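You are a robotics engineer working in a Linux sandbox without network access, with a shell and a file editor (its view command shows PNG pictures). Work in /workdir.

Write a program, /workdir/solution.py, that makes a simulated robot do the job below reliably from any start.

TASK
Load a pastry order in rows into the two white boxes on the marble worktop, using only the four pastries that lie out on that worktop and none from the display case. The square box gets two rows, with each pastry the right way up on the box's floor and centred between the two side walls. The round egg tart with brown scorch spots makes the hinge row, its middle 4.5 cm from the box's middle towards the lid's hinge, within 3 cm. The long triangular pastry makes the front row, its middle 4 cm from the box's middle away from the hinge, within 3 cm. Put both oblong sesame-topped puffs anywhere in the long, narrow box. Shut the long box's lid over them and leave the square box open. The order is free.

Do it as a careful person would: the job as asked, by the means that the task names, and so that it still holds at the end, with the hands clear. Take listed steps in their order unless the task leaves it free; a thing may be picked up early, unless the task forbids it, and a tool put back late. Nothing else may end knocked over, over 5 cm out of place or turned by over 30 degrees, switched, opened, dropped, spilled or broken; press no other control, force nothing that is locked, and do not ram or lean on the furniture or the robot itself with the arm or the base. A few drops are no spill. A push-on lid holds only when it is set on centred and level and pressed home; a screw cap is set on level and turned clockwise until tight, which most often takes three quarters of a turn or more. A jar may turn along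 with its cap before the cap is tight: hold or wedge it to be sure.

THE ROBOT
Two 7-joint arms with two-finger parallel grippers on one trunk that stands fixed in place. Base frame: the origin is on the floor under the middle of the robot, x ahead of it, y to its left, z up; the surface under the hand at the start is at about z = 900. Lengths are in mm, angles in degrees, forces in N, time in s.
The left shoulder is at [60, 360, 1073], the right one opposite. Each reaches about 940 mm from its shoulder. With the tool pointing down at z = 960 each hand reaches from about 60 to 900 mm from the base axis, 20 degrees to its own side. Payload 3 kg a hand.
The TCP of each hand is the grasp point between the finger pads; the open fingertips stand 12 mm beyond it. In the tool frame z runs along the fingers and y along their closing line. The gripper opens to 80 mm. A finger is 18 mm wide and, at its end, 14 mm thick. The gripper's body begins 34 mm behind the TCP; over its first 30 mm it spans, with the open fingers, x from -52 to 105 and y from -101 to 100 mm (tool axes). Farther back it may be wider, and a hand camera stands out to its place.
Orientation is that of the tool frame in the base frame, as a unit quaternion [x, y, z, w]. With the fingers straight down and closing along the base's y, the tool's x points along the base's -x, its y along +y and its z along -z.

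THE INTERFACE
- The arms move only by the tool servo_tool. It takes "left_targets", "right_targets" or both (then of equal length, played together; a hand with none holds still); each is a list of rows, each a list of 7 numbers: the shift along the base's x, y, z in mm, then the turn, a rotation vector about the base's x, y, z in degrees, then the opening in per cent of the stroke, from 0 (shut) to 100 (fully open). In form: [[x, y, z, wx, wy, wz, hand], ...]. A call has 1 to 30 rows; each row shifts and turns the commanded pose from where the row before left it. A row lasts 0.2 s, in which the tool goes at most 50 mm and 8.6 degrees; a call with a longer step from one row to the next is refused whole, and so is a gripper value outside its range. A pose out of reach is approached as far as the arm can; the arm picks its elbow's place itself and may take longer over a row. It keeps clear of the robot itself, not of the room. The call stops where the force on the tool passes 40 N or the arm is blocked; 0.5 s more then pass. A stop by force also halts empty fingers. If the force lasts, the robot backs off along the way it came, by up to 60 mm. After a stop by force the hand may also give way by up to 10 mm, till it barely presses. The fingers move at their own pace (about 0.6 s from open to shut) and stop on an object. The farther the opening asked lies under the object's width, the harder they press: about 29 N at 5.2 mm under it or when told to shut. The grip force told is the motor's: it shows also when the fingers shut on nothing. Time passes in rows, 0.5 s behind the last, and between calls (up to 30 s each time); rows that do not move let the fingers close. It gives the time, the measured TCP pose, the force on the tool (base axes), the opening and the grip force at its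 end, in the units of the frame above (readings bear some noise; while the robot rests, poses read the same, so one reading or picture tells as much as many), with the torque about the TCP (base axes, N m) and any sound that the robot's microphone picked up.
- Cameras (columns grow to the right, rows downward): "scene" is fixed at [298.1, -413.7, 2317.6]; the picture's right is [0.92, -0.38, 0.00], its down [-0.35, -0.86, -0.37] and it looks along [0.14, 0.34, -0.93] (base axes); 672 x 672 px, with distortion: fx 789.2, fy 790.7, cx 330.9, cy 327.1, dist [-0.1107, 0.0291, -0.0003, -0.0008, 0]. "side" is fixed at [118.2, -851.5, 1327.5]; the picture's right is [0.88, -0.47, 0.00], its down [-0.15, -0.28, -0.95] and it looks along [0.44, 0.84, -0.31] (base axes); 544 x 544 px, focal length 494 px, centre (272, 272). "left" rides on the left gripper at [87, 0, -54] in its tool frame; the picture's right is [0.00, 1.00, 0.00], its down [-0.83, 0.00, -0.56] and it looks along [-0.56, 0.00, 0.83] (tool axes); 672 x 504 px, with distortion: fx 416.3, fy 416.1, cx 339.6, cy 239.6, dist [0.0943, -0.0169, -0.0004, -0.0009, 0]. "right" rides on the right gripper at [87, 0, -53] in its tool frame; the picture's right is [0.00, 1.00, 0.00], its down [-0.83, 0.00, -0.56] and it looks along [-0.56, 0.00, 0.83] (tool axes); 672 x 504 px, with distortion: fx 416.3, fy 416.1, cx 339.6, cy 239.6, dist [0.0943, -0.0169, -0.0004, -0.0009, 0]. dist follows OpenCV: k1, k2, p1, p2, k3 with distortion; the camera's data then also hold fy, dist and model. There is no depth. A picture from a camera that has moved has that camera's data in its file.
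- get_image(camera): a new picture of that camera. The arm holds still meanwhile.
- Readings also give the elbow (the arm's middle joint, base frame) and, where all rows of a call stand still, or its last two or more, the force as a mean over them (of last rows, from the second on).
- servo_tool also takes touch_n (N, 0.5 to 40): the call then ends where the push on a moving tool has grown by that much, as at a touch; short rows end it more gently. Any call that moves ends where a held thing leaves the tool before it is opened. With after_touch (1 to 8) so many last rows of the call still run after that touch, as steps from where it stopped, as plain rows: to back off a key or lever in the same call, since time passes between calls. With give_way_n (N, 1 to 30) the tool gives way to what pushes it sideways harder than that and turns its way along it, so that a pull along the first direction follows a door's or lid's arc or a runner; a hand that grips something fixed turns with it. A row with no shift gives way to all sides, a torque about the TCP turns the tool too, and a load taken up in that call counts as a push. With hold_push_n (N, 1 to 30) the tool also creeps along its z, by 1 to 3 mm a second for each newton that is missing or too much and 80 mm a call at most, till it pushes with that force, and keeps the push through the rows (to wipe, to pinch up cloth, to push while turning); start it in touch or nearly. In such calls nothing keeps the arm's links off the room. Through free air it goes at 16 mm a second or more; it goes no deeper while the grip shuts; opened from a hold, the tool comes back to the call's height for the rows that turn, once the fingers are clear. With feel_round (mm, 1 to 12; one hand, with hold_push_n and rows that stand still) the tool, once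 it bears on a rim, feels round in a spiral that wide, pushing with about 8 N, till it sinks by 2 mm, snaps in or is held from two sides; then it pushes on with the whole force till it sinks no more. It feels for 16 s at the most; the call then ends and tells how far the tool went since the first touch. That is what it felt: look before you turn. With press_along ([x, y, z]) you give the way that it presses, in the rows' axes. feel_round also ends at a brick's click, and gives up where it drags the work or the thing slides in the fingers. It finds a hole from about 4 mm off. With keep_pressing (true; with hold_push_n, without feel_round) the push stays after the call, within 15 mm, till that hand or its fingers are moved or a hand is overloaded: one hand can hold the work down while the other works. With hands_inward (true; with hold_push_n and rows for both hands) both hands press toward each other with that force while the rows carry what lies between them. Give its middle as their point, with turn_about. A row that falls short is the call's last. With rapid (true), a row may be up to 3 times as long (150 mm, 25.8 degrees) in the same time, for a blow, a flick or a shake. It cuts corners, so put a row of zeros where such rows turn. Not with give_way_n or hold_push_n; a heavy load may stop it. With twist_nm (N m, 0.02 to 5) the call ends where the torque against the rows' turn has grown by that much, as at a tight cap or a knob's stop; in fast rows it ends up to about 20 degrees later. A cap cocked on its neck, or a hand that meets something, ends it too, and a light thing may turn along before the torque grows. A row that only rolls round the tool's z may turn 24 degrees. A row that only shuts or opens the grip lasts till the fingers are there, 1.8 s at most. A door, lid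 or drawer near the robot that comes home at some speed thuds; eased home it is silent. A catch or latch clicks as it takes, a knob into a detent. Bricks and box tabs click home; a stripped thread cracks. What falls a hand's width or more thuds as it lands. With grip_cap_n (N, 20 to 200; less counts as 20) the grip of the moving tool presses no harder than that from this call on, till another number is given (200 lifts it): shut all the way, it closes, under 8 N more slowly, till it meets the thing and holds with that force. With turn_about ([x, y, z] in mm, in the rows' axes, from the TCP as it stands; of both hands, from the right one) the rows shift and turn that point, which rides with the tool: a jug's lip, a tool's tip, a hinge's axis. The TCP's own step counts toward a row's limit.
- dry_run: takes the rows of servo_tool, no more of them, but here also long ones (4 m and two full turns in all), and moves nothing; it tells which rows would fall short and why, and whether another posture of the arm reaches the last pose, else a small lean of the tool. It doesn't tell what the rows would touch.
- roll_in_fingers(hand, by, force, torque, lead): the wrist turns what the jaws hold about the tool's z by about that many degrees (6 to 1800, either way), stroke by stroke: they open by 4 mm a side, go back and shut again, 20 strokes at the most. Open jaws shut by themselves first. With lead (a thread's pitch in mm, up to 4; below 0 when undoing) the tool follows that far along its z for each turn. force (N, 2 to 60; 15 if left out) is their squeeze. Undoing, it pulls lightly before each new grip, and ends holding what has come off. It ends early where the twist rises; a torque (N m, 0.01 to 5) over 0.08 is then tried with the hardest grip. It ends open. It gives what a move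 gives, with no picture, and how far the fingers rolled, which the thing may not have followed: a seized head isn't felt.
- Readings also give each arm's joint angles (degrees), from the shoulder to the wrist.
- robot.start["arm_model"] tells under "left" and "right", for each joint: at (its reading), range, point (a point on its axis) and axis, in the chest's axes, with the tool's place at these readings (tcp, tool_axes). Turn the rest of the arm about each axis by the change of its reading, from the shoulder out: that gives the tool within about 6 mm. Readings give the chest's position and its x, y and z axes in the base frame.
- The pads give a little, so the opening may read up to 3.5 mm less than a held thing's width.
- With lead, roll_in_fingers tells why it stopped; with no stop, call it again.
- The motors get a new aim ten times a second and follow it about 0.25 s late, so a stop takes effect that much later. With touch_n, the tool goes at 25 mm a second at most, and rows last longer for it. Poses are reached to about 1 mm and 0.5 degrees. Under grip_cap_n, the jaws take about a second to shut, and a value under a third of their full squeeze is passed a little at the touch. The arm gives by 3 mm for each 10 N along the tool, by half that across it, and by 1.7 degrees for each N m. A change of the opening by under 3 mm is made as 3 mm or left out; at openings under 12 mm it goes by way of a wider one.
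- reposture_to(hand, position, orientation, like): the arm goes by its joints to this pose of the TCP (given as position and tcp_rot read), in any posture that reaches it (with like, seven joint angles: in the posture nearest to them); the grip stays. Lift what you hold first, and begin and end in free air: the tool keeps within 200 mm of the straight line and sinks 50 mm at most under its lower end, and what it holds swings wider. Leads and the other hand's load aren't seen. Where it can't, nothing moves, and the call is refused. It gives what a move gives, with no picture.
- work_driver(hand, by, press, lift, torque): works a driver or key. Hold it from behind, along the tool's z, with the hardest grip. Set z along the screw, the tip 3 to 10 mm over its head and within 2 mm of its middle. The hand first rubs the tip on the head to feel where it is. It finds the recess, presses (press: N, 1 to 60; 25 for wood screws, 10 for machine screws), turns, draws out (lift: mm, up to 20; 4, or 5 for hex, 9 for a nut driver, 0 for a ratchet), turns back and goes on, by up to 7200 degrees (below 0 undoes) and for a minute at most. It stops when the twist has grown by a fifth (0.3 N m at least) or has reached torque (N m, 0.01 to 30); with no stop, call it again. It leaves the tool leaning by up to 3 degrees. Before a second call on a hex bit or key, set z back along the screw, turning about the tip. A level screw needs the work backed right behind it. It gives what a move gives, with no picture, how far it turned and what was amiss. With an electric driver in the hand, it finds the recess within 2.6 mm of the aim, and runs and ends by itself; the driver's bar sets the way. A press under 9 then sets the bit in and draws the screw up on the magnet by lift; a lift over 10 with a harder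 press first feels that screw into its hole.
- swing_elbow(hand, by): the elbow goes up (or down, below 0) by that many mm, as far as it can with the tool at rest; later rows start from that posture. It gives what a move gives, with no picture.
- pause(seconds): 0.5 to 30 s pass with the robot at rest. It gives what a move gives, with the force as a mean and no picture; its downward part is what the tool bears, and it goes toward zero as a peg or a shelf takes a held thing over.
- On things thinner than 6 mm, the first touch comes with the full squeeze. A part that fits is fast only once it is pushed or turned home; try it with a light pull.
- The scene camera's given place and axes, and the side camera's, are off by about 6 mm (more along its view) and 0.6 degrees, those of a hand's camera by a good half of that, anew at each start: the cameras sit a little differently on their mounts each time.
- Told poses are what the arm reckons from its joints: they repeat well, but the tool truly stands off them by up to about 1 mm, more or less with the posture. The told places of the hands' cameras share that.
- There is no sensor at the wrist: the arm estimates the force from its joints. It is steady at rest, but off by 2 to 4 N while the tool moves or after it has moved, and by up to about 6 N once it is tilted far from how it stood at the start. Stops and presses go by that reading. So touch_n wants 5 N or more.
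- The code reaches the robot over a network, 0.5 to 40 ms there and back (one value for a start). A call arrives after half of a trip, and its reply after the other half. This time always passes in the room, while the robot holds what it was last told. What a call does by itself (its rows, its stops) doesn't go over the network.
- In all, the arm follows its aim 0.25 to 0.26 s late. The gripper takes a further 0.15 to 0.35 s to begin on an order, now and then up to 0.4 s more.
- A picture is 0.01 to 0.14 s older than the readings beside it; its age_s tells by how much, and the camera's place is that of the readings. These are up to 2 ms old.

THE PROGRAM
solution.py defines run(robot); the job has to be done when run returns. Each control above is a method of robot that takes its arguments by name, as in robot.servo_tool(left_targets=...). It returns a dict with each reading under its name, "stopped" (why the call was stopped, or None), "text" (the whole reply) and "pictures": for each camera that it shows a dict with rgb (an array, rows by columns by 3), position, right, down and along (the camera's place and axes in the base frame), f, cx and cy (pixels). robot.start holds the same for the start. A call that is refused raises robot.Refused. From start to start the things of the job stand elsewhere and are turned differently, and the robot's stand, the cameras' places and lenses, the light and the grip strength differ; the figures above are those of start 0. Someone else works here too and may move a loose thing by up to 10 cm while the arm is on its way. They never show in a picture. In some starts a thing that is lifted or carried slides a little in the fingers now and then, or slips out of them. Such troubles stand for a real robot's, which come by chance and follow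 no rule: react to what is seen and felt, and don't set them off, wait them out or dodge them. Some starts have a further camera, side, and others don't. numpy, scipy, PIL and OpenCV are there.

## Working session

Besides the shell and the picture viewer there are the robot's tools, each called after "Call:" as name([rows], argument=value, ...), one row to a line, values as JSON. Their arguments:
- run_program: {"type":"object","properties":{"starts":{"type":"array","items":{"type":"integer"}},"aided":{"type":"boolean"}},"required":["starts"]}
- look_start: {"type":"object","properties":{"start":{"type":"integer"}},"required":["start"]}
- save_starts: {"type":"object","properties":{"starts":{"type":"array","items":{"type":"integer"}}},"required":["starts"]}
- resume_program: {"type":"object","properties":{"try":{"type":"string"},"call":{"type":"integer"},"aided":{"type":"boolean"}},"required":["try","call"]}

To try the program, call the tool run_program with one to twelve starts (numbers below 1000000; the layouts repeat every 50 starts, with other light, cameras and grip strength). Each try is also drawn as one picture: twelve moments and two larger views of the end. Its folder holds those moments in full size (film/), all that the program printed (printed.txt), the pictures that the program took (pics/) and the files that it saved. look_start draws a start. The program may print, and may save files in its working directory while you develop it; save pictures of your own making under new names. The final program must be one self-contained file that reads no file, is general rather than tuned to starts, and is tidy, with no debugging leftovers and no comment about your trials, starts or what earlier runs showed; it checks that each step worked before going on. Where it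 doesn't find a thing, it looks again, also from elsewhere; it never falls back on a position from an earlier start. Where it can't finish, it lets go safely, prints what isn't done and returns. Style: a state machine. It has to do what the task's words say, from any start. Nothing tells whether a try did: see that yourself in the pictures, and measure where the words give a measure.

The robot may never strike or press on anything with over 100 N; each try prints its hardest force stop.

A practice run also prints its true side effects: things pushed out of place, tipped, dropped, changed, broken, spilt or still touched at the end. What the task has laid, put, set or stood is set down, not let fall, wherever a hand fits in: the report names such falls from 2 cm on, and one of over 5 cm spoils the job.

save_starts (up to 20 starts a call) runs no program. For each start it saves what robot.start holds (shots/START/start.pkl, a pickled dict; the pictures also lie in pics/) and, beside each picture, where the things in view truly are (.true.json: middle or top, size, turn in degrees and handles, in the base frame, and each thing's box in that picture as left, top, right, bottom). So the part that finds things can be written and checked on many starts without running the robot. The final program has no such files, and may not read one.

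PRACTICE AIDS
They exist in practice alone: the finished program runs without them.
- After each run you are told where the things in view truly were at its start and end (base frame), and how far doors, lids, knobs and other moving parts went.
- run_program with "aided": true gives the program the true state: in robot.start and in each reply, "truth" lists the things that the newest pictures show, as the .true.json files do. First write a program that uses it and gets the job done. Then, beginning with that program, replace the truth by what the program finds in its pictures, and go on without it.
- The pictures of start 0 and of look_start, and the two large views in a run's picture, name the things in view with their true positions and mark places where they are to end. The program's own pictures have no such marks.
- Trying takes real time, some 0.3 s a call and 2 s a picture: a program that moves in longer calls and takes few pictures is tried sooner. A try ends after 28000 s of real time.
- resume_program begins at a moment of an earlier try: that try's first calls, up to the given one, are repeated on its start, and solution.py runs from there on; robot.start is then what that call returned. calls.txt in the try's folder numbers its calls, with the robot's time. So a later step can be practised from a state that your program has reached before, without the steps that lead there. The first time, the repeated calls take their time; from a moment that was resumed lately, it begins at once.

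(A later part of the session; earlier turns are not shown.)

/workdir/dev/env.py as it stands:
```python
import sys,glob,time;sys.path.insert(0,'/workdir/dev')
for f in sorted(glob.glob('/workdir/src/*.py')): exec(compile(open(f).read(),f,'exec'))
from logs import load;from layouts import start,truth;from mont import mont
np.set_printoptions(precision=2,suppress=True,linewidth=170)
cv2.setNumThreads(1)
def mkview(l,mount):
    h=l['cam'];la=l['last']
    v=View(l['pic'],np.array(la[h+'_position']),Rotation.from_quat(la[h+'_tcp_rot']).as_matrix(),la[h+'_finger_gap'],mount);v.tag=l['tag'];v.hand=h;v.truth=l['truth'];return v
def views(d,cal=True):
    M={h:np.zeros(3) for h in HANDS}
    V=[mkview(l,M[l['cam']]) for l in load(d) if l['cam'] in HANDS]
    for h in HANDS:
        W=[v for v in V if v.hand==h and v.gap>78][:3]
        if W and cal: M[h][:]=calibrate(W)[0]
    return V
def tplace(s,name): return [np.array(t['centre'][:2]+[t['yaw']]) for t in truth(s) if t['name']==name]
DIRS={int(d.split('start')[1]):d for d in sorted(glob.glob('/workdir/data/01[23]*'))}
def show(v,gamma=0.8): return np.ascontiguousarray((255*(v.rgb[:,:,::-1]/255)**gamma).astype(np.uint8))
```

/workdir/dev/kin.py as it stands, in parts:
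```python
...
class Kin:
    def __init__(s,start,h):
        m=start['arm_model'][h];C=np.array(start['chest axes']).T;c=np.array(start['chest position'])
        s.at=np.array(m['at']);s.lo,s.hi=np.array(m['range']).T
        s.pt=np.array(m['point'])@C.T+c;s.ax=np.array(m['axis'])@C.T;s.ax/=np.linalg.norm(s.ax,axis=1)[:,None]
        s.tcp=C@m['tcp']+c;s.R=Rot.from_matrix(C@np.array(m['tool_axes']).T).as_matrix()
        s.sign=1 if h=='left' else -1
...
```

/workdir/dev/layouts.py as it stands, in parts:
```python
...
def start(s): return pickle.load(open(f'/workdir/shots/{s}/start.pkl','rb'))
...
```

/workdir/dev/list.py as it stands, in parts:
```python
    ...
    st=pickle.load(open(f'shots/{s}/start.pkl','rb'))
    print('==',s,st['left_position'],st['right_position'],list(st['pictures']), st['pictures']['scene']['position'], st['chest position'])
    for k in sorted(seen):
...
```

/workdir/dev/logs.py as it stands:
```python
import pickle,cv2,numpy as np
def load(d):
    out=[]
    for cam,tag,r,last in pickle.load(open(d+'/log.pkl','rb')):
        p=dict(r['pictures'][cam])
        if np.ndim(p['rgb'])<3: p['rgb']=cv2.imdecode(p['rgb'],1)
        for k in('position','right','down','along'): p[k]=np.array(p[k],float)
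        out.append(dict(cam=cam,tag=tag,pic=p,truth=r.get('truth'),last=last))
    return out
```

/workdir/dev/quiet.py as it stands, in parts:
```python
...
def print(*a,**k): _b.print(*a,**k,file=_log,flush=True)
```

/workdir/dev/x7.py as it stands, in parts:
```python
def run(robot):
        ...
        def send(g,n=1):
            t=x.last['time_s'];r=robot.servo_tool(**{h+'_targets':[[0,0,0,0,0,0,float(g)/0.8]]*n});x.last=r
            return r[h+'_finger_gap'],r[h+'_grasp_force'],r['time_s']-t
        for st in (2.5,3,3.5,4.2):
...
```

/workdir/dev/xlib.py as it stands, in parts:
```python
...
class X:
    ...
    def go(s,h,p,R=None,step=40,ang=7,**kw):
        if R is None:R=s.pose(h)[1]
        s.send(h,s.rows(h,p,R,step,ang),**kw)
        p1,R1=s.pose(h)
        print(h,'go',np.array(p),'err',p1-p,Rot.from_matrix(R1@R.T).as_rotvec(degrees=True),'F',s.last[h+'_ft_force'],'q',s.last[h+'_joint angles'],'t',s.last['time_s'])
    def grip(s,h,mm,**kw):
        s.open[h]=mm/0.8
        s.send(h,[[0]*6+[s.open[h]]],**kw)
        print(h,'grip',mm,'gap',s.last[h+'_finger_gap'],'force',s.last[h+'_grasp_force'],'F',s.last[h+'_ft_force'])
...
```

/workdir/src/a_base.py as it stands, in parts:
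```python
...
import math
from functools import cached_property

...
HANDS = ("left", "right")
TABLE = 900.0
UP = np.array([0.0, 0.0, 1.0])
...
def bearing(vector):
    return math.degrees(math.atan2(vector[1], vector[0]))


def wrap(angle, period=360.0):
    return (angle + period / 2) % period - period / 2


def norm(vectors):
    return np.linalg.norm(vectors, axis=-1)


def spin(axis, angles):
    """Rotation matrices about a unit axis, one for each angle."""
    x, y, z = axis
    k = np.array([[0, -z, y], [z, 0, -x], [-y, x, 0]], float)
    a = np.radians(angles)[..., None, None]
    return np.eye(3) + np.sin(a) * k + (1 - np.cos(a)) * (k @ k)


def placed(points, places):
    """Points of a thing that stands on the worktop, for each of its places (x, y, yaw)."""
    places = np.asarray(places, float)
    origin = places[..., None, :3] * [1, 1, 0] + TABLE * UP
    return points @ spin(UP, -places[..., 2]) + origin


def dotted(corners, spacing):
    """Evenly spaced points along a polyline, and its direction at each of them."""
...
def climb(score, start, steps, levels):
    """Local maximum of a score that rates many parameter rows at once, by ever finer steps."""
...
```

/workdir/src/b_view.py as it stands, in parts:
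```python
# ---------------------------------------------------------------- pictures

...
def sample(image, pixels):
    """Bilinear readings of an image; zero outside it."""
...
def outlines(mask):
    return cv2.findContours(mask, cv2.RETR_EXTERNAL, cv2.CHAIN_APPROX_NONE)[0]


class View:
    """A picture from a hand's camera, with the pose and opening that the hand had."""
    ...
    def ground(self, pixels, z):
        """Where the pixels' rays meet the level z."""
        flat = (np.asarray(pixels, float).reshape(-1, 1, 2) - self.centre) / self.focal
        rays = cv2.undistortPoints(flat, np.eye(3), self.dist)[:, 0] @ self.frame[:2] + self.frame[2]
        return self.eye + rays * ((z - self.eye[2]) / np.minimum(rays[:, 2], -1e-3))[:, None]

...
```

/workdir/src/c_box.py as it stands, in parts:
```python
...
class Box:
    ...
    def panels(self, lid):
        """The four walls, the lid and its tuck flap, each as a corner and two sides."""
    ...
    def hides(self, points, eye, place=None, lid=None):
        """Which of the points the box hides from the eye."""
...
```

View /workdir/dev/m1.png

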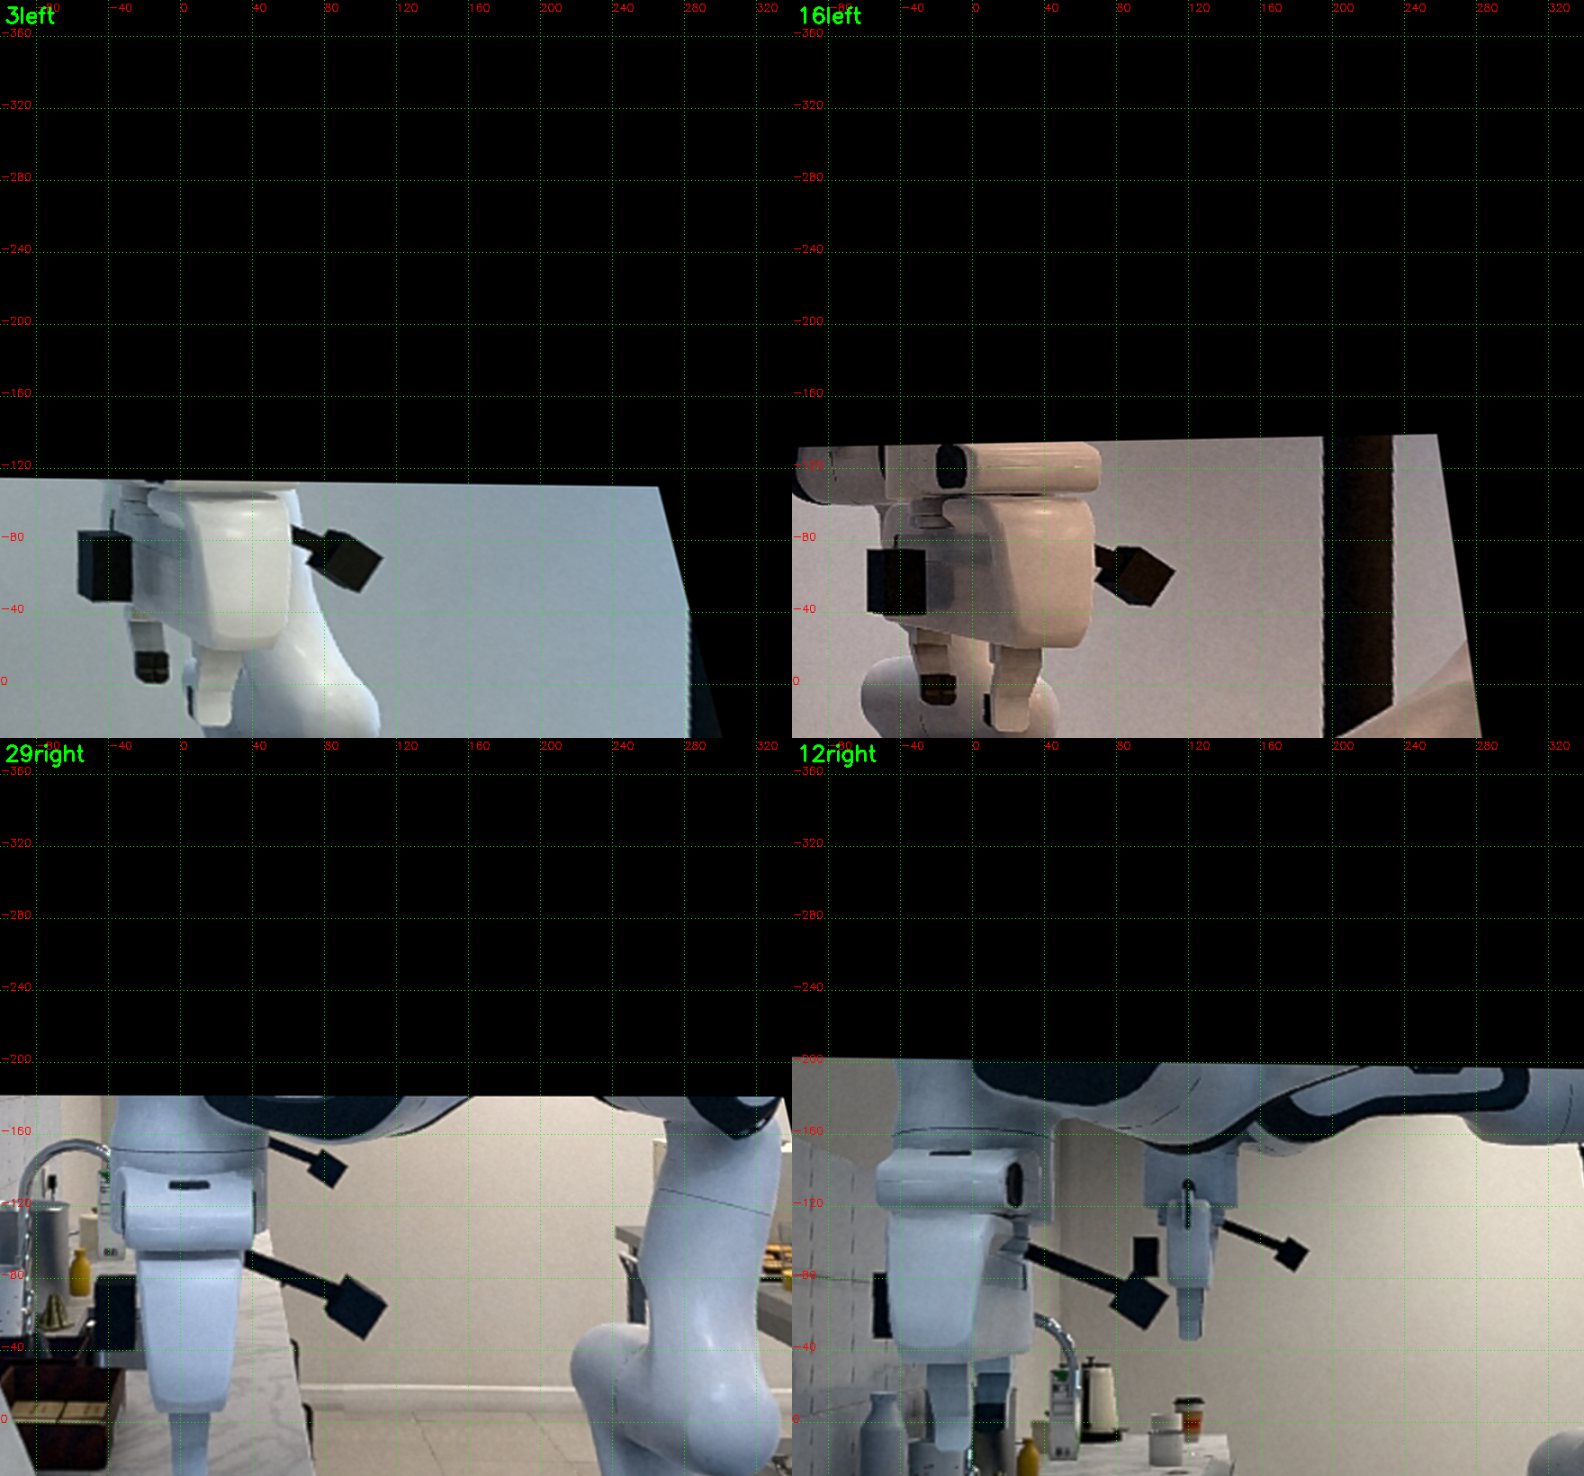

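```bash
cd /workdir
cat > src/d_pastry.py <<'E'
# ---------------------------------------------------------------- pastries

class Shape:
    """A kind of pastry: a rounded polygon from above, drawn in by some mm at each height."""

    SPAN, SCALE = 130, 3

    def __init__(self, name, corners, rounding, profile, symmetry):
        self.name, self.symmetry = name, symmetry
        self.levels, self.insets = np.array(profile, float).T
        core = np.zeros((2 * self.SPAN * self.SCALE,) * 2, np.uint8)
        cv2.fillPoly(core, [np.round(np.add(corners, self.SPAN) * self.SCALE).astype(np.int32)], 1)
        inside, outside = (cv2.distanceTransform(m, cv2.DIST_L2, cv2.DIST_MASK_PRECISE) for m in (core, 1 - core))
        self.nearness = self.SPAN + rounding + (np.maximum(inside - 1, 0) - outside) / self.SCALE
        rim = outlines((self.nearness > self.SPAN).astype(np.uint8))[0]
        self.outline = rim[::3 * self.SCALE, 0] / self.SCALE - self.SPAN
        self.girth = norm(self.outline - np.roll(self.outline, 1, axis=0)).sum()
        self.size = np.array([*np.ptp(self.outline, axis=0), self.levels[-1]])
        self.skin = np.vstack([np.c_[ring, np.full(len(ring), z)] for z, inset in profile for ring in
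                               [outlines((self.nearness > self.SPAN + inset).astype(np.uint8))[0][::7 * self.SCALE, 0]
                                / self.SCALE - self.SPAN]])

    def beyond(self, points):
        """How far points (x, y) in the pastry's frame lie outside its outline."""
        return self.SPAN - sample(self.nearness, (points + self.SPAN) * self.SCALE)

    def misses(self, eye, rays, origins, axes):
        """By how much each ray passes the pastry, for each of its poses; below 0 it goes through."""
        eyes, rays = (eye - origins)[:, None] @ axes, rays @ axes
        reach = (self.levels - eyes[..., 2:]) / np.minimum(rays[..., 2:], -1e-3)
        points = eyes[..., None, :2] + rays[..., None, :2] * reach[..., None]
        return (self.beyond(points) + self.insets).min(-1)


SESAME = Shape("sesame puff", [(-28, -7), (28, -7), (28, 7), (-28, 7)], 16.5,
               [(3, 4), (9, 1), (15, 0), (21, 0.5), (26, 2), (30, 4.5), (34, 8.5), (38, 16)], 180)
TART = Shape("egg tart", [(0, 0)], 35.5, [(3, 12), (18, 4), (22, 1), (26, 0), (29, 1.5), (31, 4)], 15)
TRIANGLE = Shape("triangular pastry", [(-71, -31), (0, -33), (72, -31), (12, 18), (-1, 32), (-5, 32), (-16, 18)], 5.5,
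                 [(3, 3), (8, 0.5), (13, 0), (18, 1.5), (23, 5), (28, 10), (32, 16), (36, 26)], 360)


class Silhouette:
    """The outline of a golden patch in a view, as rays, less the parts where something covers it."""

    def __init__(self, view, contour, boxes, level=TABLE + 18):
        pixels = contour[::max(1, len(contour) // 90), 0].astype(float)
        spots = view.ground(pixels, level)
        lengths = norm(np.roll(spots, 2, axis=0) - np.roll(spots, -2, axis=0)) / 4
        clear = np.ones(len(pixels), bool)
        for step in ((4, 0), (-4, 0), (0, 4), (0, -4)):
            clear &= sample(view.free, pixels + step) > 0
            for box in boxes:
                clear &= ~box.hides(view.ground(pixels + step, level), view.eye)
        self.eye, self.spots, self.lengths = view.eye, spots, lengths[clear]
        self.rays = spots[clear] - view.eye
        self.blur = 1.3 + 1.5 * norm(spots.mean(0) - view.eye) / view.focal[0]
        self.area = cv2.contourArea(spots[:, :2].astype(np.float32))

    def rate(self, shape, origins, axes, slack=1.0):
        """For each pose, the share of the shape's outline that this one follows."""
        miss = shape.misses(self.eye, self.rays, origins, axes) / (self.blur * slack)
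        worth = 1.5 * np.exp(-miss ** 2 / 2) - np.where(miss > 3, 0.15, 0.5)
        return worth @ self.lengths / shape.girth

    def fit(self, shape, near=None, within=np.inf):
        """The place (x, y, yaw) on the worktop at which the shape matches best, and its rating."""
        def rate(places, slack):
            return self.rate(shape, places * [1, 1, 0] + TABLE * UP, spin(UP, places[:, 2]), slack)

        low, high = self.spots.min(0), self.spots.max(0)
        seeds = np.array(list(itertools.product(np.arange(low[0], high[0], 9), np.arange(low[1], high[1], 9),
                                                range(0, shape.symmetry, 15))))
        if near is not None:
            seeds = seeds[norm(seeds[:, :2] - near[:2]) < within]
        if len(seeds) == 0 or len(self.rays) < 10:
            return None, 0.0
        place, _ = climb(lambda p: rate(p, 2), seeds[rate(seeds, 3).argmax()], [3, 3, 5], 2)
        return climb(lambda p: rate(p, 1), place, [1, 1, 1.5], 4)


def silhouettes(view, boxes):
    found = [Silhouette(view, contour, boxes) for contour in outlines(view.baked) if len(contour) > 40]
    return [s for s in found if 700 < s.area < 25000 and np.ptp(s.spots, axis=0).max() < 320]


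class Pastry:
    def __init__(self, shape, place):
        self.shape, self.place = shape, place

    @property
    def skin(self):
        return placed(self.shape.skin, self.place)


def find_pastries(views, boxes, wanted):
    """The wanted pastries that the views agree on; views agree only on what lies on the worktop."""
    sightings = [(shape, *s.fit(shape)) for view in views for s in silhouettes(view, boxes) for shape in set(wanted)]
    sightings = [s for s in sightings if s[2] > 0.3]
    rated = []
    for shape, place, rating in sightings:
        same = [r for s, p, r in sightings if s is shape and math.dist(p[:2], place[:2]) < 15]
        if len(same) > 1 and rating > 0.5:
            rated.append((rating + sum(r ** 3 for r in same), shape, place))
    found, wanted = [], list(wanted)
    for _, shape, place in sorted(rated, key=lambda r: -r[0]):
        if shape in wanted and all(norm(p.skin[:, :2] - place[:2]).min() > 15
                                   and math.dist(p.place[:2], place[:2]) > 35 for p in found):
            wanted.remove(shape)
            found.append(Pastry(shape, place))
    return found


E
cat > /tmp/d.py <<'E'
exec(open('dev/env.py').read())
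N={SESAME:'sesame pork puff',TART:'portuguese egg tart',TRIANGLE:'curry puff'}
for s,d in DIRS.items():
    V=[v for v in views(d) if 'survey' in v.tag];B=[Box('four-tart box',180,180,50,115),Box('long puff box',190,100,52,98)]
    for b in B: b.place=tplace(s,b.name)[0]
    t0=time.time();P=find_pastries(V,B,[SESAME,SESAME,TART,TRIANGLE]);o=[]
    for p in P:
        T=min(tplace(s,N[p.shape]),key=lambda t:norm(t[:2]-p.place[:2]));o.append(f"{p.shape.name[:3]} {np.r_[p.place[:2]-T[:2],wrap(p.place[2]-T[2],p.shape.symmetry)].round(1)}")
    print(s,len(P),*o,round(time.time()-t0,1))
    if s in(6,15):
        for v in V:
            for sl in silhouettes(v,B): print('    ',v.tag,sl.spots.mean(0).round(),[round(sl.fit(k)[1],2) for k in N])
E
python3 /tmp/d.py
```

```text
17 4 egg [-2.7 -2.  -1. ] ses [-2.  -1.6  0.6] ses [-2.4 -1.8 -1. ] tri [-1.  -0.3 -0.1] 2.3
18 2 ses [-3.4  6.9  1. ] ses [-0.4  5.   0.2] 1.3
4 4 egg [ 0.7 -4.9 -1.6] ses [0.3 0.  1.1] tri [-0.7 -3.3 -0.4] ses [-4.7 -2.4 -0.1] 2.2
9 4 ses [-1.8  2.8  1.1] egg [-1.7 -4.  -1.5] ses [-2.6 -1.2 -0.1] tri [-3.8 -1.  -0.4] 2.4
1 4 ses [-1.2 -2.8 -0.6] ses [ 3.3 -2.3  0.6] egg [4.1 2.2 1.6] tri [ 1.9  3.2 -0.2] 2.4
10 2 ses [-3.8  1.1  1.9] ses [-2.9 -0.4 -0.8] 1.6
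13 4 ses [-3.  -1.6 -1.1] ses [-3.2  1.7 -0.2] egg [-4.2 -3.   4.3] tri [-3.2 -2.4 -0.1] 1.9
15 3 ses [-3.9 -1.4 -0.9] ses [-3.5 -0.8 -0.1] tri [-0.7 -0.3  0.1] 1.8
     survey25 [647. 449. 918.] [0.3, 0.52, 0.15]
     survey25 [416. 370. 918.] [0.37, 0.3, 0.89]
     survey-20 [ 538. -157.  918.] [0.62, 0.33, 0.23]
     survey-20 [ 426. -190.  918.] [0.43, 0.29, 0.14]
     survey10 [ 538. -154.  918.] [0.93, 0.22, 0.24]
     survey10 [ 408. -176.  918.] [0.93, 0.12, 0.21]
     survey40 [400. 324. 918.] [0.23, 0.12, 0.31]
     survey40 [ 540. -155.  918.] [0.95, 0.2, 0.25]
     survey40 [ 409. -177.  918.] [0.92, 0.1, 0.24]
     survey-35 [ 538. -155.  918.] [0.98, 0.25, 0.27]
     survey-35 [ 407. -177.  918.] [0.95, 0.24, 0.27]
     survey-35 [418. 359. 918.] [0.44, 0.18, 0.58]
     survey-5 [414. 373. 918.] [0.36, 0.28, 0.86]
19 2 ses [ 3.1 -6.9  0.8] ses [ 1.6 -5.4 -0.8] 1.5
2 4 ses [-2.3  1.9  2. ] ses [-0.3  0.3  0.2] egg [-4.9 -1.5  1.3] tri [-3.7  2.1 -0.4] 1.8
24 4 ses [2.4 0.  0.9] ses [ 2.6  0.8 -0.4] egg [-5.3  3.2 -7.2] tri [-3.   4.  -0.1] 2.0
31 4 ses [-4.7  0.2 -0.2] ses [-0.8  2.  -0.9] egg [-2.5 -1.2  2.9] tri [-2.1  0.   0.6] 1.6
34 4 ses [-1.1 -3.3 -0.8] ses [-3.8 -2.2  0.9] egg [-2.4 -0.5 -2.9] tri [-1.7 -0.7  0.2] 2.2
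37 4 ses [-3.3 -4.  -1.3] ses [-2.   2.4 -0.2] tri [-2.5 -2.3  0.1] egg [-1.  -3.1 -2.1] 2.3
39 4 ses [-7.2  1.8 -0.8] egg [-5.  -1.2  1.9] ses [-2.4 -1.8  1.4] tri [-6.3 -1.4  0.2] 1.8
6 4 ses [-0.  -2.6  0.8] egg [-2.7  0.3 -2. ] ses [-0.2 -2.3  1.1] tri [-3.9 -1.6  0.6] 1.7
     survey25 [649. 610. 918.] [0.24, 1.0, 0.17]
     survey25 [513. 586. 918.] [0.33, 0.27, 0.87]
     survey25 [529. 205. 918.] [0.77, 0.29, 0.22]
     survey-20 [ 551. -347.  918.] [0.86, 0.13, 0.25]
     survey10 [ 551. -348.  918.] [0.89, 0.14, 0.25]
     survey40 [532. 204. 918.] [0.99, 0.17, 0.25]
     survey40 [ 553. -348.  918.] [0.72, 0.13, 0.16]
     survey-35 [529. 207. 918.] [0.96, 0.16, 0.21]
     survey-5 [649. 615. 918.] [0.25, 1.01, 0.2]
     survey-5 [529. 205. 918.] [0.95, 0.14, 0.23]
     survey-5 [511. 587. 918.] [0.36, 0.29, 0.86]
```

```bash
cd /workdir && sed -i 's/        if len(same) > 1 and rating > 0.5:/        if rating > (0.5 if len(same) > 1 else 0.7):/' src/d_pastry.py && cat > src/e_arm.py <<'E'
# ---------------------------------------------------------------- arms

# A pose is (x, y, z, yaw, pitch, roll). With the last three at 0 the fingers point down and the
# camera is on the robot's side; yaw is not wrapped, so it also tells which way the wrist is wound.
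OPEN = 80.0
CAMERA, GAZE = np.array([87.0, 0.0, -54.0]), np.array([-0.56, 0.0, 0.83])
# Blocks as (x0, x1, y0, y1, z0, z1) in the tool frame, mirrored in y; the fingers' y counts from the pad.
FINGER_BLOCKS = np.array([(-9, 9, 0, 15, -7, 11), (-10, 10, 4, 21, -16, -6), (-10, 10, 10, 26, -36, -15)], float)
HAND_BLOCKS = np.array([(-17, 17, -102, 102, -60, -34), (-23, 23, -102, 102, -108, -55), (-52, 0, -17, 17, -84, -44),
                        (-30, 30, -93, 93, -152, -108), (-44, 44, -30, 30, -160, -108)], float)
HAND_RODS = (((93, 0, -63), (92, 0, -63), 20), ((20, 0, -96), (85, 0, -68), 8), ((0, 0, -140), (0, 0, -260), 46))


def tool_axes(poses):
    poses = np.asarray(poses, float)
    return spin(UP, poses[..., 3]) @ np.diag([-1.0, 1, -1]) @ spin((0, 1, 0), poses[..., 4]) @ spin((1, 0, 0), poses[..., 5])


def shifted(pose, shift):
    return pose + np.r_[shift, 0, 0, 0]


def between(poses, step, turn):
    """The poses, with more put in so that none is more than a step or a turn from the next."""
    dense = [poses[0]]
    for a, b in zip(poses, poses[1:]):
        count = max(1, math.ceil(max(norm((b - a)[:3]) / step, abs(b - a)[3:].sum() / turn)))
        dense += list(np.linspace(a, b, count + 1)[1:])
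    return np.array(dense)


def rod_distance(points, a, b):
    offset, rod = points - a, b - a
    share = np.clip((offset * rod).sum(-1) / (rod * rod).sum(-1), 0, 1)
    return norm(offset - share[..., None] * rod)


class Arm:
    """One arm: its kinematics and bulk, its moves and its camera."""

    def __init__(self, robot, hand):
        self.robot, self.hand, self.side = robot, hand, 1 if hand == "left" else -1
        model, chest = robot.start["arm_model"][hand], np.array(robot.start["chest axes"])
        origin = np.array(robot.start["chest position"])
        self.rest, self.limits = np.array(model["at"]), np.array(model["range"])
        self.pivots, self.axles = np.array(model["point"]) @ chest + origin, np.array(model["axis"]) @ chest
        self.axles /= norm(self.axles)[:, None]
        self.rest_tcp = np.array(model["tcp"]) @ chest + origin
        self.rest_axes = Rotation.from_matrix((np.array(model["tool_axes"]) @ chest).T).as_matrix()
        self.shoulder = self.pivots[0]
        self.mount = np.zeros(3)
        self.note(robot.start)
        self.aim, self.asked = self.pose, min(self.gap, OPEN)

    def wound(self, pose):
        """The pose with its yaw taken into the range that the wrist can turn through."""
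        pose = np.array(pose, float)
        middle = bearing(pose[:3] - self.shoulder) + self.side * self.limits[6].mean()
        pose[3] = middle + wrap(pose[3] - middle)
        return pose

    def chain(self, joints):
        turn, shift = np.tile(np.eye(3), (len(joints), 1, 1)), np.zeros((len(joints), 3))
        pivots, axles = [], []
        for j, (pivot, axle) in enumerate(zip(self.pivots, self.axles)):
            pivots.append(turn @ pivot + shift)
            axles.append(turn @ axle)
            turn = turn @ spin(axle, joints[:, j] - self.rest[j])
            shift = pivots[-1] - turn @ pivot
        return turn @ self.rest_tcp + shift, turn @ self.rest_axes, np.stack(pivots, 1), np.stack(axles, 1)

    def solve(self, poses):
        """Joint angles with the elbow up for each pose, and whether they reach it with room to spare."""
        out = poses[:, :3] - self.shoulder
        azimuth, goal = np.degrees(np.arctan2(out[:, 1], out[:, 0])), tool_axes(poses)
        joints = np.tile([0.0, 20, 0, 95, 0, 100, 0], (len(poses), 1))
        joints[:, 0], joints[:, 6] = -self.side * azimuth, self.side * (poses[:, 3] - azimuth)
        for _ in range(14):
            tcp, axes, pivots, axles = self.chain(joints)
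            error = np.hstack([(poses[:, :3] - tcp) / 300, np.cross(axes, goal, axis=1).sum(2) / 2])
            effect = np.dstack([np.cross(axles, tcp[:, None] - pivots) / 300, axles])
            effect[:, 2] = 0
            step = (effect @ np.linalg.solve(effect.transpose(0, 2, 1) @ effect + 1e-3 * np.eye(6), error[..., None]))[..., 0]
            joints += np.degrees(step / np.maximum(1, abs(step).max(1, keepdims=True) / 0.5))
        spare = np.minimum(joints - self.limits[:, 0], self.limits[:, 1] - joints).min(1)
        return joints, (norm(error) < 0.003) & (spare > 4) & (joints[:, 3] > 40)

    def clearance(self, poses, gap, obstacles, load=None):
        """Least distance of the hand, wrist, forearm and load from the obstacle points, for each pose."""
        joints, reached = self.solve(poses)
        _, axes, pivots, axles = self.chain(joints)
        blocks = np.vstack([FINGER_BLOCKS + np.array([0, 0, 1, 1, 0, 0]) * gap / 2, HAND_BLOCKS]).astype(np.float32)
        corners = np.array([(x, side * y, z) for block in blocks for side in (-1, 1)
                            for x, y, z in itertools.product(*block.reshape(3, 2))])
        room = np.full(len(poses), -99.0)
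        for i in np.flatnonzero(reached):
            tcp, up = poses[i, :3], axes[i, 2]
            points = obstacles - tcp
            points = (points[(points[:, 2] > -60) & (norm(points[:, :2]) < 150 + np.maximum(points[:, 2], 0))] @ axes[i]).astype(np.float32)
            least = tcp[2] - TABLE + min((corners @ up).min() + 2, np.dot(HAND_RODS[0][0], up) - HAND_RODS[0][2])
            if len(points):
                x, y, z = points[:, :1], abs(points[:, 1:2]), points[:, 2:]
                over = [np.maximum(blocks[:, 2 * k] - v, v - blocks[:, 2 * k + 1]) for k, v in enumerate((x, y, z))]
                deepest = np.maximum.reduce(over).min()
                least = min(least, deepest if deepest < 0 else np.sqrt(sum(np.maximum(o, 0) ** 2 for o in over).min()))
                wrist, back = (pivots[i, 5] - tcp) @ axes[i], axles[i, 4] @ axes[i]
                back = back * np.sign(axles[i, 4] @ (pivots[i, 3] - pivots[i, 5]))
                aside = np.cross(wrist, UP) / norm(wrist[:2])
                rods = HAND_RODS + (() if points[:, 2].min() > -110 else (
                    (wrist * UP, wrist, 50), (wrist, wrist + 80 * aside, 55),
                    (wrist + 88 * aside, wrist + 80 * aside + 150 * back, 42),
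                    (wrist + 45 * aside + 180 * back, wrist + 300 * back, 62)))
                for a, b, radius in rods:
                    least = min(least, rod_distance(points, np.float32(a), np.float32(b)).min() - radius)
                if load is not None:
                    least = min(least, load.distance(points))
            room[i] = min(least, 30)
        return room

    def note(self, reply):
        self.gap, self.squeeze = reply[self.hand + "_finger_gap"], reply[self.hand + "_grasp_force"]
        self.tcp = np.array(reply[self.hand + "_position"], float)
        self.axes = Rotation.from_quat(reply[self.hand + "_tcp_rot"]).as_matrix()
        yaw, pitch, roll = Rotation.from_matrix(self.axes @ np.diag([-1.0, 1, -1])).as_euler("ZYX", degrees=True)
        about = bearing(self.tcp - self.shoulder) + self.side * reply[self.hand + "_joint angles"][6]
        self.pose = np.r_[self.tcp, about + wrap(yaw - about), pitch, -roll]

    def servo(self, rows, **options):
        rows = [[*map(float, row), float(self.asked / OPEN * 100)] for row in rows]
        reply = self.robot.servo_tool(**{self.hand + "_targets": rows}, **options)
        self.note(reply)
        return reply["stopped"]

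    def follow(self, goal, speed, touch=None):
        """Go straight to a pose. Gives the reason if the robot stopped on the way."""
        poses = between([self.aim, goal], speed * 0.2, min(8.0, speed / 15))
        axes = Rotation.from_matrix(tool_axes(poses))
        rows = np.hstack([np.diff(poses[:, :3], axis=0), (axes[1:] * axes[:-1].inv()).as_rotvec(degrees=True)])
        for i in range(0, len(rows), 30):
            stopped = self.servo(rows[i:i + 30], **({"touch_n": touch} if touch else {}))
            if stopped:
                break
        off = self.pose - goal
        self.aim = self.pose if stopped or norm(off[:3]) > 2 or norm(off[3:]) > 1.5 else goal
        return stopped

    def swing(self, goal):
        """Go to a pose in free air by the joints, which also puts the elbow back up."""
        self.note(self.robot.reposture_to(
            hand=self.hand, position=goal[:3].tolist(), like=self.solve(goal[None])[0][0].tolist(),
            orientation=Rotation.from_matrix(tool_axes(goal)).as_quat().tolist()))
        self.wait(0.6)
        self.aim = self.pose

    def jaws(self, gap, settle=0.0):
        self.asked = min(gap, OPEN)
        self.servo([np.zeros(6)])
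        if settle:
            self.wait(settle)

    def wait(self, seconds):
        self.note(self.robot.pause(seconds=seconds))

    def look(self):
        picture = self.robot.get_image(camera=self.hand)["pictures"][self.hand]
        return View(picture, self.tcp, self.axes, self.gap, self.mount)


E
cat > src/f_plan.py <<'E'
# ---------------------------------------------------------------- planning

class Load:
    """A pastry in the hand, with its pose in the tool frame."""

    def __init__(self, shape, place, pose):
        axes = tool_axes(pose)
        self.shape = shape
        self.origin, self.axes = (np.r_[place[:2], TABLE] - pose[:3]) @ axes, axes.T @ spin(UP, place[2])

    def distance(self, points):
        points = (points - self.origin) @ self.axes
        half = self.shape.size[2] / 2
        return np.maximum(self.shape.beyond(points[:, :2]), abs(points[:, 2] - half) - half).min()


@dataclass(frozen=True)
class Grip:
    """Where the jaws take a pastry, in its frame, and their openings for it."""
    x: float
    y: float
    turn: float
    wide: float
    holding: float
    release: float
    heights: tuple
    lifts: bool = True

    def pose(self, place, turn, hold):
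        z, pitch, roll = hold
        return np.r_[placed(np.array([[self.x, self.y, z]]), place)[0], place[2] + self.turn + turn, pitch, roll]


GRIPS = {SESAME: Grip(0, 0, 0, 60, 43, 52, (19, 22, 25)),
         TART: Grip(0, 0, 0, 80, 67.5, 77, (21, 24, 27, 30)),
         TRIANGLE: Grip(-2, 0, 0, 80, 67.5, 77, (19, 22))}
CORNER_GRIPS = (Grip(-56, -26, 20, 50, 20, 44, (14, 17), False), Grip(56, -26, -20, 50, 20, 44, (14, 17), False))
PITCHES = (0, -5, -9, -13, -18, -25, -33, -42, 8, 16, 25, 33, 42)
ROLLS = (0, -5, 5, -10, 10)


def hover(pose):
    """Where the hand waits and looks before it goes down to a pose."""
    return shifted(pose, 28 * UP - 35 * tool_axes(pose)[:, 2])


def tightness(room):
    return np.where(room < 0.5, np.inf, np.maximum(9 - room, 0) ** 2 / 8)


class Worktop:
    """What is known to be where, and the ways for a hand to move among it."""

    def __init__(self):
        self.square, self.long = Box("square box", 180, 180, 50, 115), Box("long box", 190, 100, 52, 98)
        self.boxes = (self.square, self.long)
        self.pastries = []
        self.clutter = np.zeros((0, 3))

    def obstacles(self, without=None, lidless=None):
        parts = [self.clutter] + [p.skin for p in self.pastries if p is not without]
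        for box in self.boxes:
            for corner, a, b in box.panels(box.lid)[:4 if box is lidless else 6]:
                rim = dotted([corner, corner + b, corner + a + b, corner + a], 6)[0]
                face = dotted([corner, corner + a], 12)[0][:, None] + dotted([0 * b, b], 12)[0]
                parts.append(placed(np.vstack([rim, corner + b, corner + a + b, *face]), box.place))
        return np.vstack(parts)

    def spots(self, spacing, margin):
        """Places that surely have worktop under them: those between the things that stand on it."""
        feet = [p.skin[:, :2] for p in self.pastries]
        feet += [placed(np.array([corner for corner, _, _ in box.panels(0)[:4]]), box.place)[:, :2] for box in self.boxes]
        hull = cv2.convexHull(np.vstack(feet).astype(np.float32))
        low, high = hull[:, 0].min(0).astype(float), hull[:, 0].max(0).astype(float)
        grid = itertools.product(np.arange(low[0], high[0], spacing), np.arange(low[1], high[1], spacing))
        return np.array([spot for spot in grid if cv2.pointPolygonTest(hull, spot, True) > margin])

    def targets(self, pastry):
        """Places in its box at which the pastry may be set down, each with a cost."""
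        if pastry.shape is SESAME:
            box, options = self.long, [(side * x, 0, 90, abs(x - 37) / 4) for side in (-1, 1) for x in (37, 40, 33)]
        elif pastry.shape is TART:
            box, options = self.square, [(x, y, 90, abs(x) / 4 + (45 - y) / 3) for x in (0, -12, 12) for y in (45, 40, 34)]
        else:
            box, options = self.square, [(0, -21, turn, 0) for turn in (0, 180)]
        return [(np.r_[box.at(x, y)[:2], box.place[2] + turn], cost) for x, y, turn, cost in options]

    def best_pose(self, arm, shape, grip, hold, places, obstacles, gap, setting=False):
        """The cheapest way to stand over any of the places with this hold, as (cost, pose, place)."""
        turns = range(0, 360, 15 if shape is TART else 180)
        options = [(cost, arm.wound(grip.pose(place, turn, hold)), place) for place, cost in places for turn in turns]
        room = arm.clearance(np.array([pose for _, pose, _ in options]), gap, obstacles)
        winding = [abs(pose[3] - bearing(pose[:3] - arm.shoulder) + 45 * arm.side) / 160 for _, pose, _ in options]
        extra = np.array([cost for cost, _, _ in options]) + np.array(winding) ** 4 + (30 - room) / 40
        best = (np.inf, None, None)
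        for i in np.argsort(tightness(room) + extra):
            if tightness(room[i]) + extra[i] >= best[0]:
                break
            _, pose, place = options[i]
            way = [pose, shifted(pose, 65 * UP)] if setting else [pose, shifted(pose, 28 * UP), hover(pose)]
            cost = tightness(arm.clearance(between(way, 14, 10), gap, obstacles).min()) + extra[i]
            best = min(best, (float(cost), pose, place), key=lambda option: option[0])
        return best

    def plan(self, arms, pastry, grip, start, targets):
        """The cheapest arm, hold and poses to bring the pastry from the start to one of the targets."""
        obstacles, best, limit = self.obstacles(pastry), None, np.inf
        holds = [(abs(pitch) / 6 + abs(roll) / 2 + (z - grip.heights[0]) / 3, (z, pitch, roll))
                 for z in grip.heights for pitch in PITCHES for roll in ROLLS]
        for (cost, hold), arm in itertools.product(sorted(holds), arms):
            if cost >= limit:
                break
            if max(math.dist(place[:2], arm.shoulder[:2]) for place in (start, targets[0][0])) > 880:
                continue
            put_cost, put, place = self.best_pose(arm, pastry.shape, grip, hold, targets, obstacles, grip.release, grip.lifts)
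            if cost + put_cost < limit:
                pick_cost, pick, _ = self.best_pose(arm, pastry.shape, grip, hold, [(start, 0)], obstacles, grip.wide)
                if cost + put_cost + pick_cost < limit:
                    limit = cost + put_cost + pick_cost
                    best = Transfer(arm, pastry, grip, pick, put, place, limit)
        return best


@dataclass
class Transfer:
    arm: Arm
    pastry: Pastry
    grip: Grip
    pick: np.ndarray
    put: np.ndarray
    target: np.ndarray
    cost: float


E
sed -i 's/^from functools import cached_property/from dataclasses import dataclass\nfrom functools import cached_property/' src/a_base.py
cat >> dev/env.py <<'E'
NAMES={SESAME:'sesame pork puff',TART:'portuguese egg tart',TRIANGLE:'curry puff'}
class Fake:
    def __init__(s,n): s.start=start(n)
def world(s):
    w=Worktop();w.square.place=tplace(s,'four-tart box')[0];w.long.place=tplace(s,'long puff box')[0]
    w.pastries=[Pastry(k,p) for k,n in NAMES.items() for p in tplace(s,n)]
    for p in tplace(s,'tongs'): w.clutter=placed(np.array([(x,y,z) for x in range(-135,136,10) for y in(-22,0,22) for z in(15,30)],float),p)
    r=Fake(s);return w,[Arm(r,h) for h in HANDS]
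E
cat > /tmp/e.py <<'E'
exec(open('dev/env.py').read())
for s in map(int,sys.argv[1:]):
    w,arms=world(s);o=[];t0=time.time()
    for p in sorted(w.pastries,key=lambda p:[SESAME,TRIANGLE,TART].index(p.shape)):
        t=w.plan(arms,p,GRIPS[p.shape],p.place,w.targets(p))
        if t is None: o.append(p.shape.name[:3]+' NONE');p.place=w.targets(p)[0][0]
        else:
            ob=w.obstacles(p);r=[t.arm.clearance(q[None],g,ob)[0] for q,g in((t.pick,t.grip.wide),(t.put,t.grip.release))]
            o.append(f"{p.shape.name[:3]} {t.arm.hand[0]} z{t.pick[2]-900:.0f} p{t.pick[4]:.0f} r{t.pick[5]:.0f} c{t.cost:.0f} ({r[0]:.0f},{r[1]:.0f})");p.place=t.target
        if p.shape is TRIANGLE: p.place=np.r_[w.square.at(0,-40)[:2],p.place[2]]
    print(s,' | '.join(o),round(time.time()-t0),flush=True)
E
export OMP_NUM_THREADS=1 OPENBLAS_NUM_THREADS=1; (python3 /tmp/e.py $(seq 0 19) > /tmp/o1 &  python3 /tmp/e.py $(seq 20 39) > /tmp/o2; wait); cat /tmp/o1 /tmp/o2
```

```text
0 ses r z22 p-13 r5 c10 (7,5) | ses NONE | tri l z22 p0 r0 c5 (13,4) | egg l z24 p-5 r0 c4 (14,7) 9
1 ses r z22 p-13 r5 c10 (7,5) | ses l z25 p-13 r0 c11 (14,2) | tri l z22 p25 r5 c16 (6,3) | egg l z30 p-13 r0 c7 (19,9) 22
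2 ses l z22 p-13 r-5 c10 (7,5) | ses l z25 p-13 r0 c11 (14,2) | tri l z22 p-5 r0 c6 (9,4) | egg l z30 p-9 r0 c6 (20,7) 19
3 ses r z22 p-13 r5 c10 (7,5) | ses r z25 p-18 r-5 c12 (10,5) | tri l z22 p0 r0 c5 (13,4) | egg l z24 p-5 r0 c4 (14,7) 10
4 ses l z22 p-13 r5 c10 (7,5) | ses l z19 p-9 r5 c14 (5,2) | tri NONE | egg l z30 p-13 r0 c6 (19,9) 19
5 ses l z22 p-13 r5 c10 (7,5) | ses l z25 p-13 r0 c11 (14,2) | tri l z22 p0 r0 c5 (13,4) | egg l z30 p-13 r0 c6 (19,9) 18
6 ses r z22 p-13 r-5 c10 (7,5) | ses r z22 p-13 r5 c11 (7,4) | tri l z22 p0 r0 c5 (13,4) | egg l z24 p-5 r0 c4 (14,7) 11
7 ses r z22 p-13 r5 c10 (7,5) | ses r z22 p-13 r-5 c11 (7,4) | tri l z22 p0 r0 c5 (13,4) | egg l z24 p-5 r0 c4 (14,7) 9
8 ses r z22 p-13 r-5 c10 (7,5) | ses r z25 p-13 r0 c11 (14,2) | tri NONE | egg l z30 p-13 r0 c6 (19,9) 21
9 ses r z22 p-13 r-5 c10 (7,5) | ses r z22 p-9 r5 c15 (5,3) | tri NONE | egg l z30 p-18 r0 c8 (15,7) 26
10 ses l z22 p-13 r-5 c10 (7,5) | ses r z22 p-13 r5 c11 (7,4) | tri NONE | egg l z30 p25 r5 c13 (14,5) 47
11 ses r z22 p-13 r5 c10 (7,5) | ses r z22 p-13 r-5 c11 (7,4) | tri l z22 p0 r0 c5 (13,4) | egg l z24 p-5 r0 c4 (14,7) 13
12 ses r z22 p-13 r5 c10 (7,5) | ses r z22 p-13 r-5 c11 (7,4) | tri l z22 p-5 r0 c5 (12,4) | egg l z30 p-18 r0 c7 (19,7) 22
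13 ses r z22 p-13 r5 c10 (7,5) | ses r z22 p-13 r-5 c11 (7,4) | tri l z22 p0 r0 c5 (13,4) | egg l z24 p-5 r0 c4 (14,7) 13
14 ses r z22 p-13 r5 c10 (7,5) | ses r z22 p-13 r-5 c11 (7,4) | tri l z22 p0 r0 c5 (13,4) | egg l z30 p-18 r0 c8 (19,7) 24
15 ses l z22 p-13 r-5 c10 (7,5) | ses l z25 p-25 r-5 c17 (10,2) | tri l z22 p0 r0 c6 (6,4) | egg NONE 49
16 ses l z22 p-13 r-5 c10 (7,5) | ses r z25 p-13 r0 c11 (14,2) | tri l z22 p0 r0 c5 (13,4) | egg l z24 p-5 r0 c4 (14,7) 13
17 ses r z22 p-13 r5 c10 (7,5) | ses r z22 p-13 r-5 c11 (7,4) | tri l z22 p0 r0 c5 (13,4) | egg l z30 p-18 r0 c7 (19,7) 20
18 ses l z25 p-18 r-5 c11 (10,5) | ses l z22 p-9 r0 c11 (12,2) | tri l z22 p8 r0 c7 (12,4) | egg l z30 p25 r5 c13 (14,5) 29
19 ses l z22 p-13 r5 c10 (7,5) | ses NONE | tri l z22 p0 r0 c5 (13,4) | egg l z30 p-18 r0 c8 (18,7) 23
20 ses r z22 p-13 r5 c10 (7,5) | ses r z22 p-13 r-5 c11 (7,4) | tri l z22 p0 r0 c5 (13,4) | egg l z30 p-18 r0 c7 (19,7) 27
21 ses r z22 p-13 r5 c10 (7,5) | ses r z25 p-18 r-5 c14 (5,5) | tri l z22 p-5 r0 c5 (12,4) | egg l z30 p-13 r0 c6 (19,9) 20
22 ses r z22 p-13 r5 c10 (7,5) | ses r z25 p-13 r0 c11 (9,2) | tri l z22 p0 r0 c5 (13,4) | egg l z30 p0 r-5 c10 (16,5) 30
23 ses r z22 p-13 r5 c10 (7,5) | ses r z22 p-13 r-5 c11 (7,4) | tri l z22 p0 r0 c5 (13,4) | egg r z24 p-5 r0 c4 (14,7) 15
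24 ses r z22 p-13 r-5 c10 (7,5) | ses r z22 p-13 r5 c11 (7,4) | tri l z22 p0 r0 c5 (13,4) | egg l z24 p-5 r0 c4 (14,7) 11
25 ses r z22 p-13 r5 c10 (7,5) | ses r z22 p-25 r10 c26 (2,1) | tri r z22 p0 r0 c6 (6,4) | egg l z24 p-5 r0 c4 (14,7) 13
26 ses l z22 p-13 r-5 c10 (7,5) | ses r z22 p-13 r5 c11 (7,4) | tri l z22 p8 r0 c10 (12,2) | egg l z30 p-18 r0 c7 (19,7) 26
27 ses r z22 p-13 r5 c10 (7,5) | ses r z22 p-13 r-5 c11 (7,4) | tri l z22 p0 r0 c5 (13,4) | egg l z24 p-5 r0 c4 (14,7) 13
28 ses r z22 p-13 r-5 c10 (7,5) | ses r z22 p-13 r5 c11 (7,4) | tri l z22 p0 r0 c5 (13,4) | egg l z30 p-13 r0 c6 (19,9) 18
29 ses r z22 p-13 r5 c10 (7,5) | ses r z22 p-13 r-5 c11 (7,4) | tri l z22 p16 r-5 c15 (3,6) | egg l z24 p-5 r0 c4 (14,7) 12
30 ses r z22 p-13 r-5 c10 (7,5) | ses r z22 p-13 r5 c11 (7,4) | tri l z22 p0 r0 c5 (13,4) | egg l z30 p-25 r0 c12 (9,4) 40
31 ses r z25 p-18 r5 c11 (10,5) | ses l z22 p-13 r-5 c11 (7,4) | tri l z22 p16 r0 c13 (11,1) | egg l z30 p-18 r0 c7 (19,8) 24
32 ses l z22 p-13 r-5 c10 (7,5) | ses r z22 p-13 r5 c11 (7,4) | tri l z22 p-5 r0 c6 (11,4) | egg l z30 p-33 r-5 c16 (7,6) 47
33 ses r z22 p-13 r-5 c10 (7,5) | ses r z22 p-13 r5 c11 (7,4) | tri r z22 p-5 r5 c12 (2,6) | egg l z30 p-18 r0 c7 (19,8) 22
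34 ses r z22 p-13 r5 c10 (7,5) | ses r z22 p-13 r-5 c11 (7,4) | tri NONE | egg l z30 p-18 r0 c7 (19,7) 22
35 ses r z22 p-13 r5 c10 (7,5) | ses r z22 p-13 r-5 c12 (7,4) | tri NONE | egg l z30 p-18 r0 c7 (19,7) 23
36 ses l z22 p-13 r5 c10 (7,5) | ses NONE | tri NONE | egg l z30 p-18 r0 c7 (19,7) 21
37 ses r z22 p-13 r5 c10 (7,5) | ses r z22 p-13 r-5 c11 (7,4) | tri l z22 p-9 r0 c8 (12,3) | egg l z30 p-18 r0 c7 (19,7) 26
38 ses l z22 p-13 r5 c10 (7,5) | ses l z22 p-13 r5 c13 (7,2) | tri l z22 p0 r0 c5 (13,4) | egg l z24 p-5 r0 c4 (14,7) 11
39 ses r z22 p-13 r5 c10 (7,5) | ses r z22 p-13 r-5 c11 (7,4) | tri l z22 p0 r0 c5 (13,4) | egg l z24 p-5 r0 c4 (14,7) 13
```

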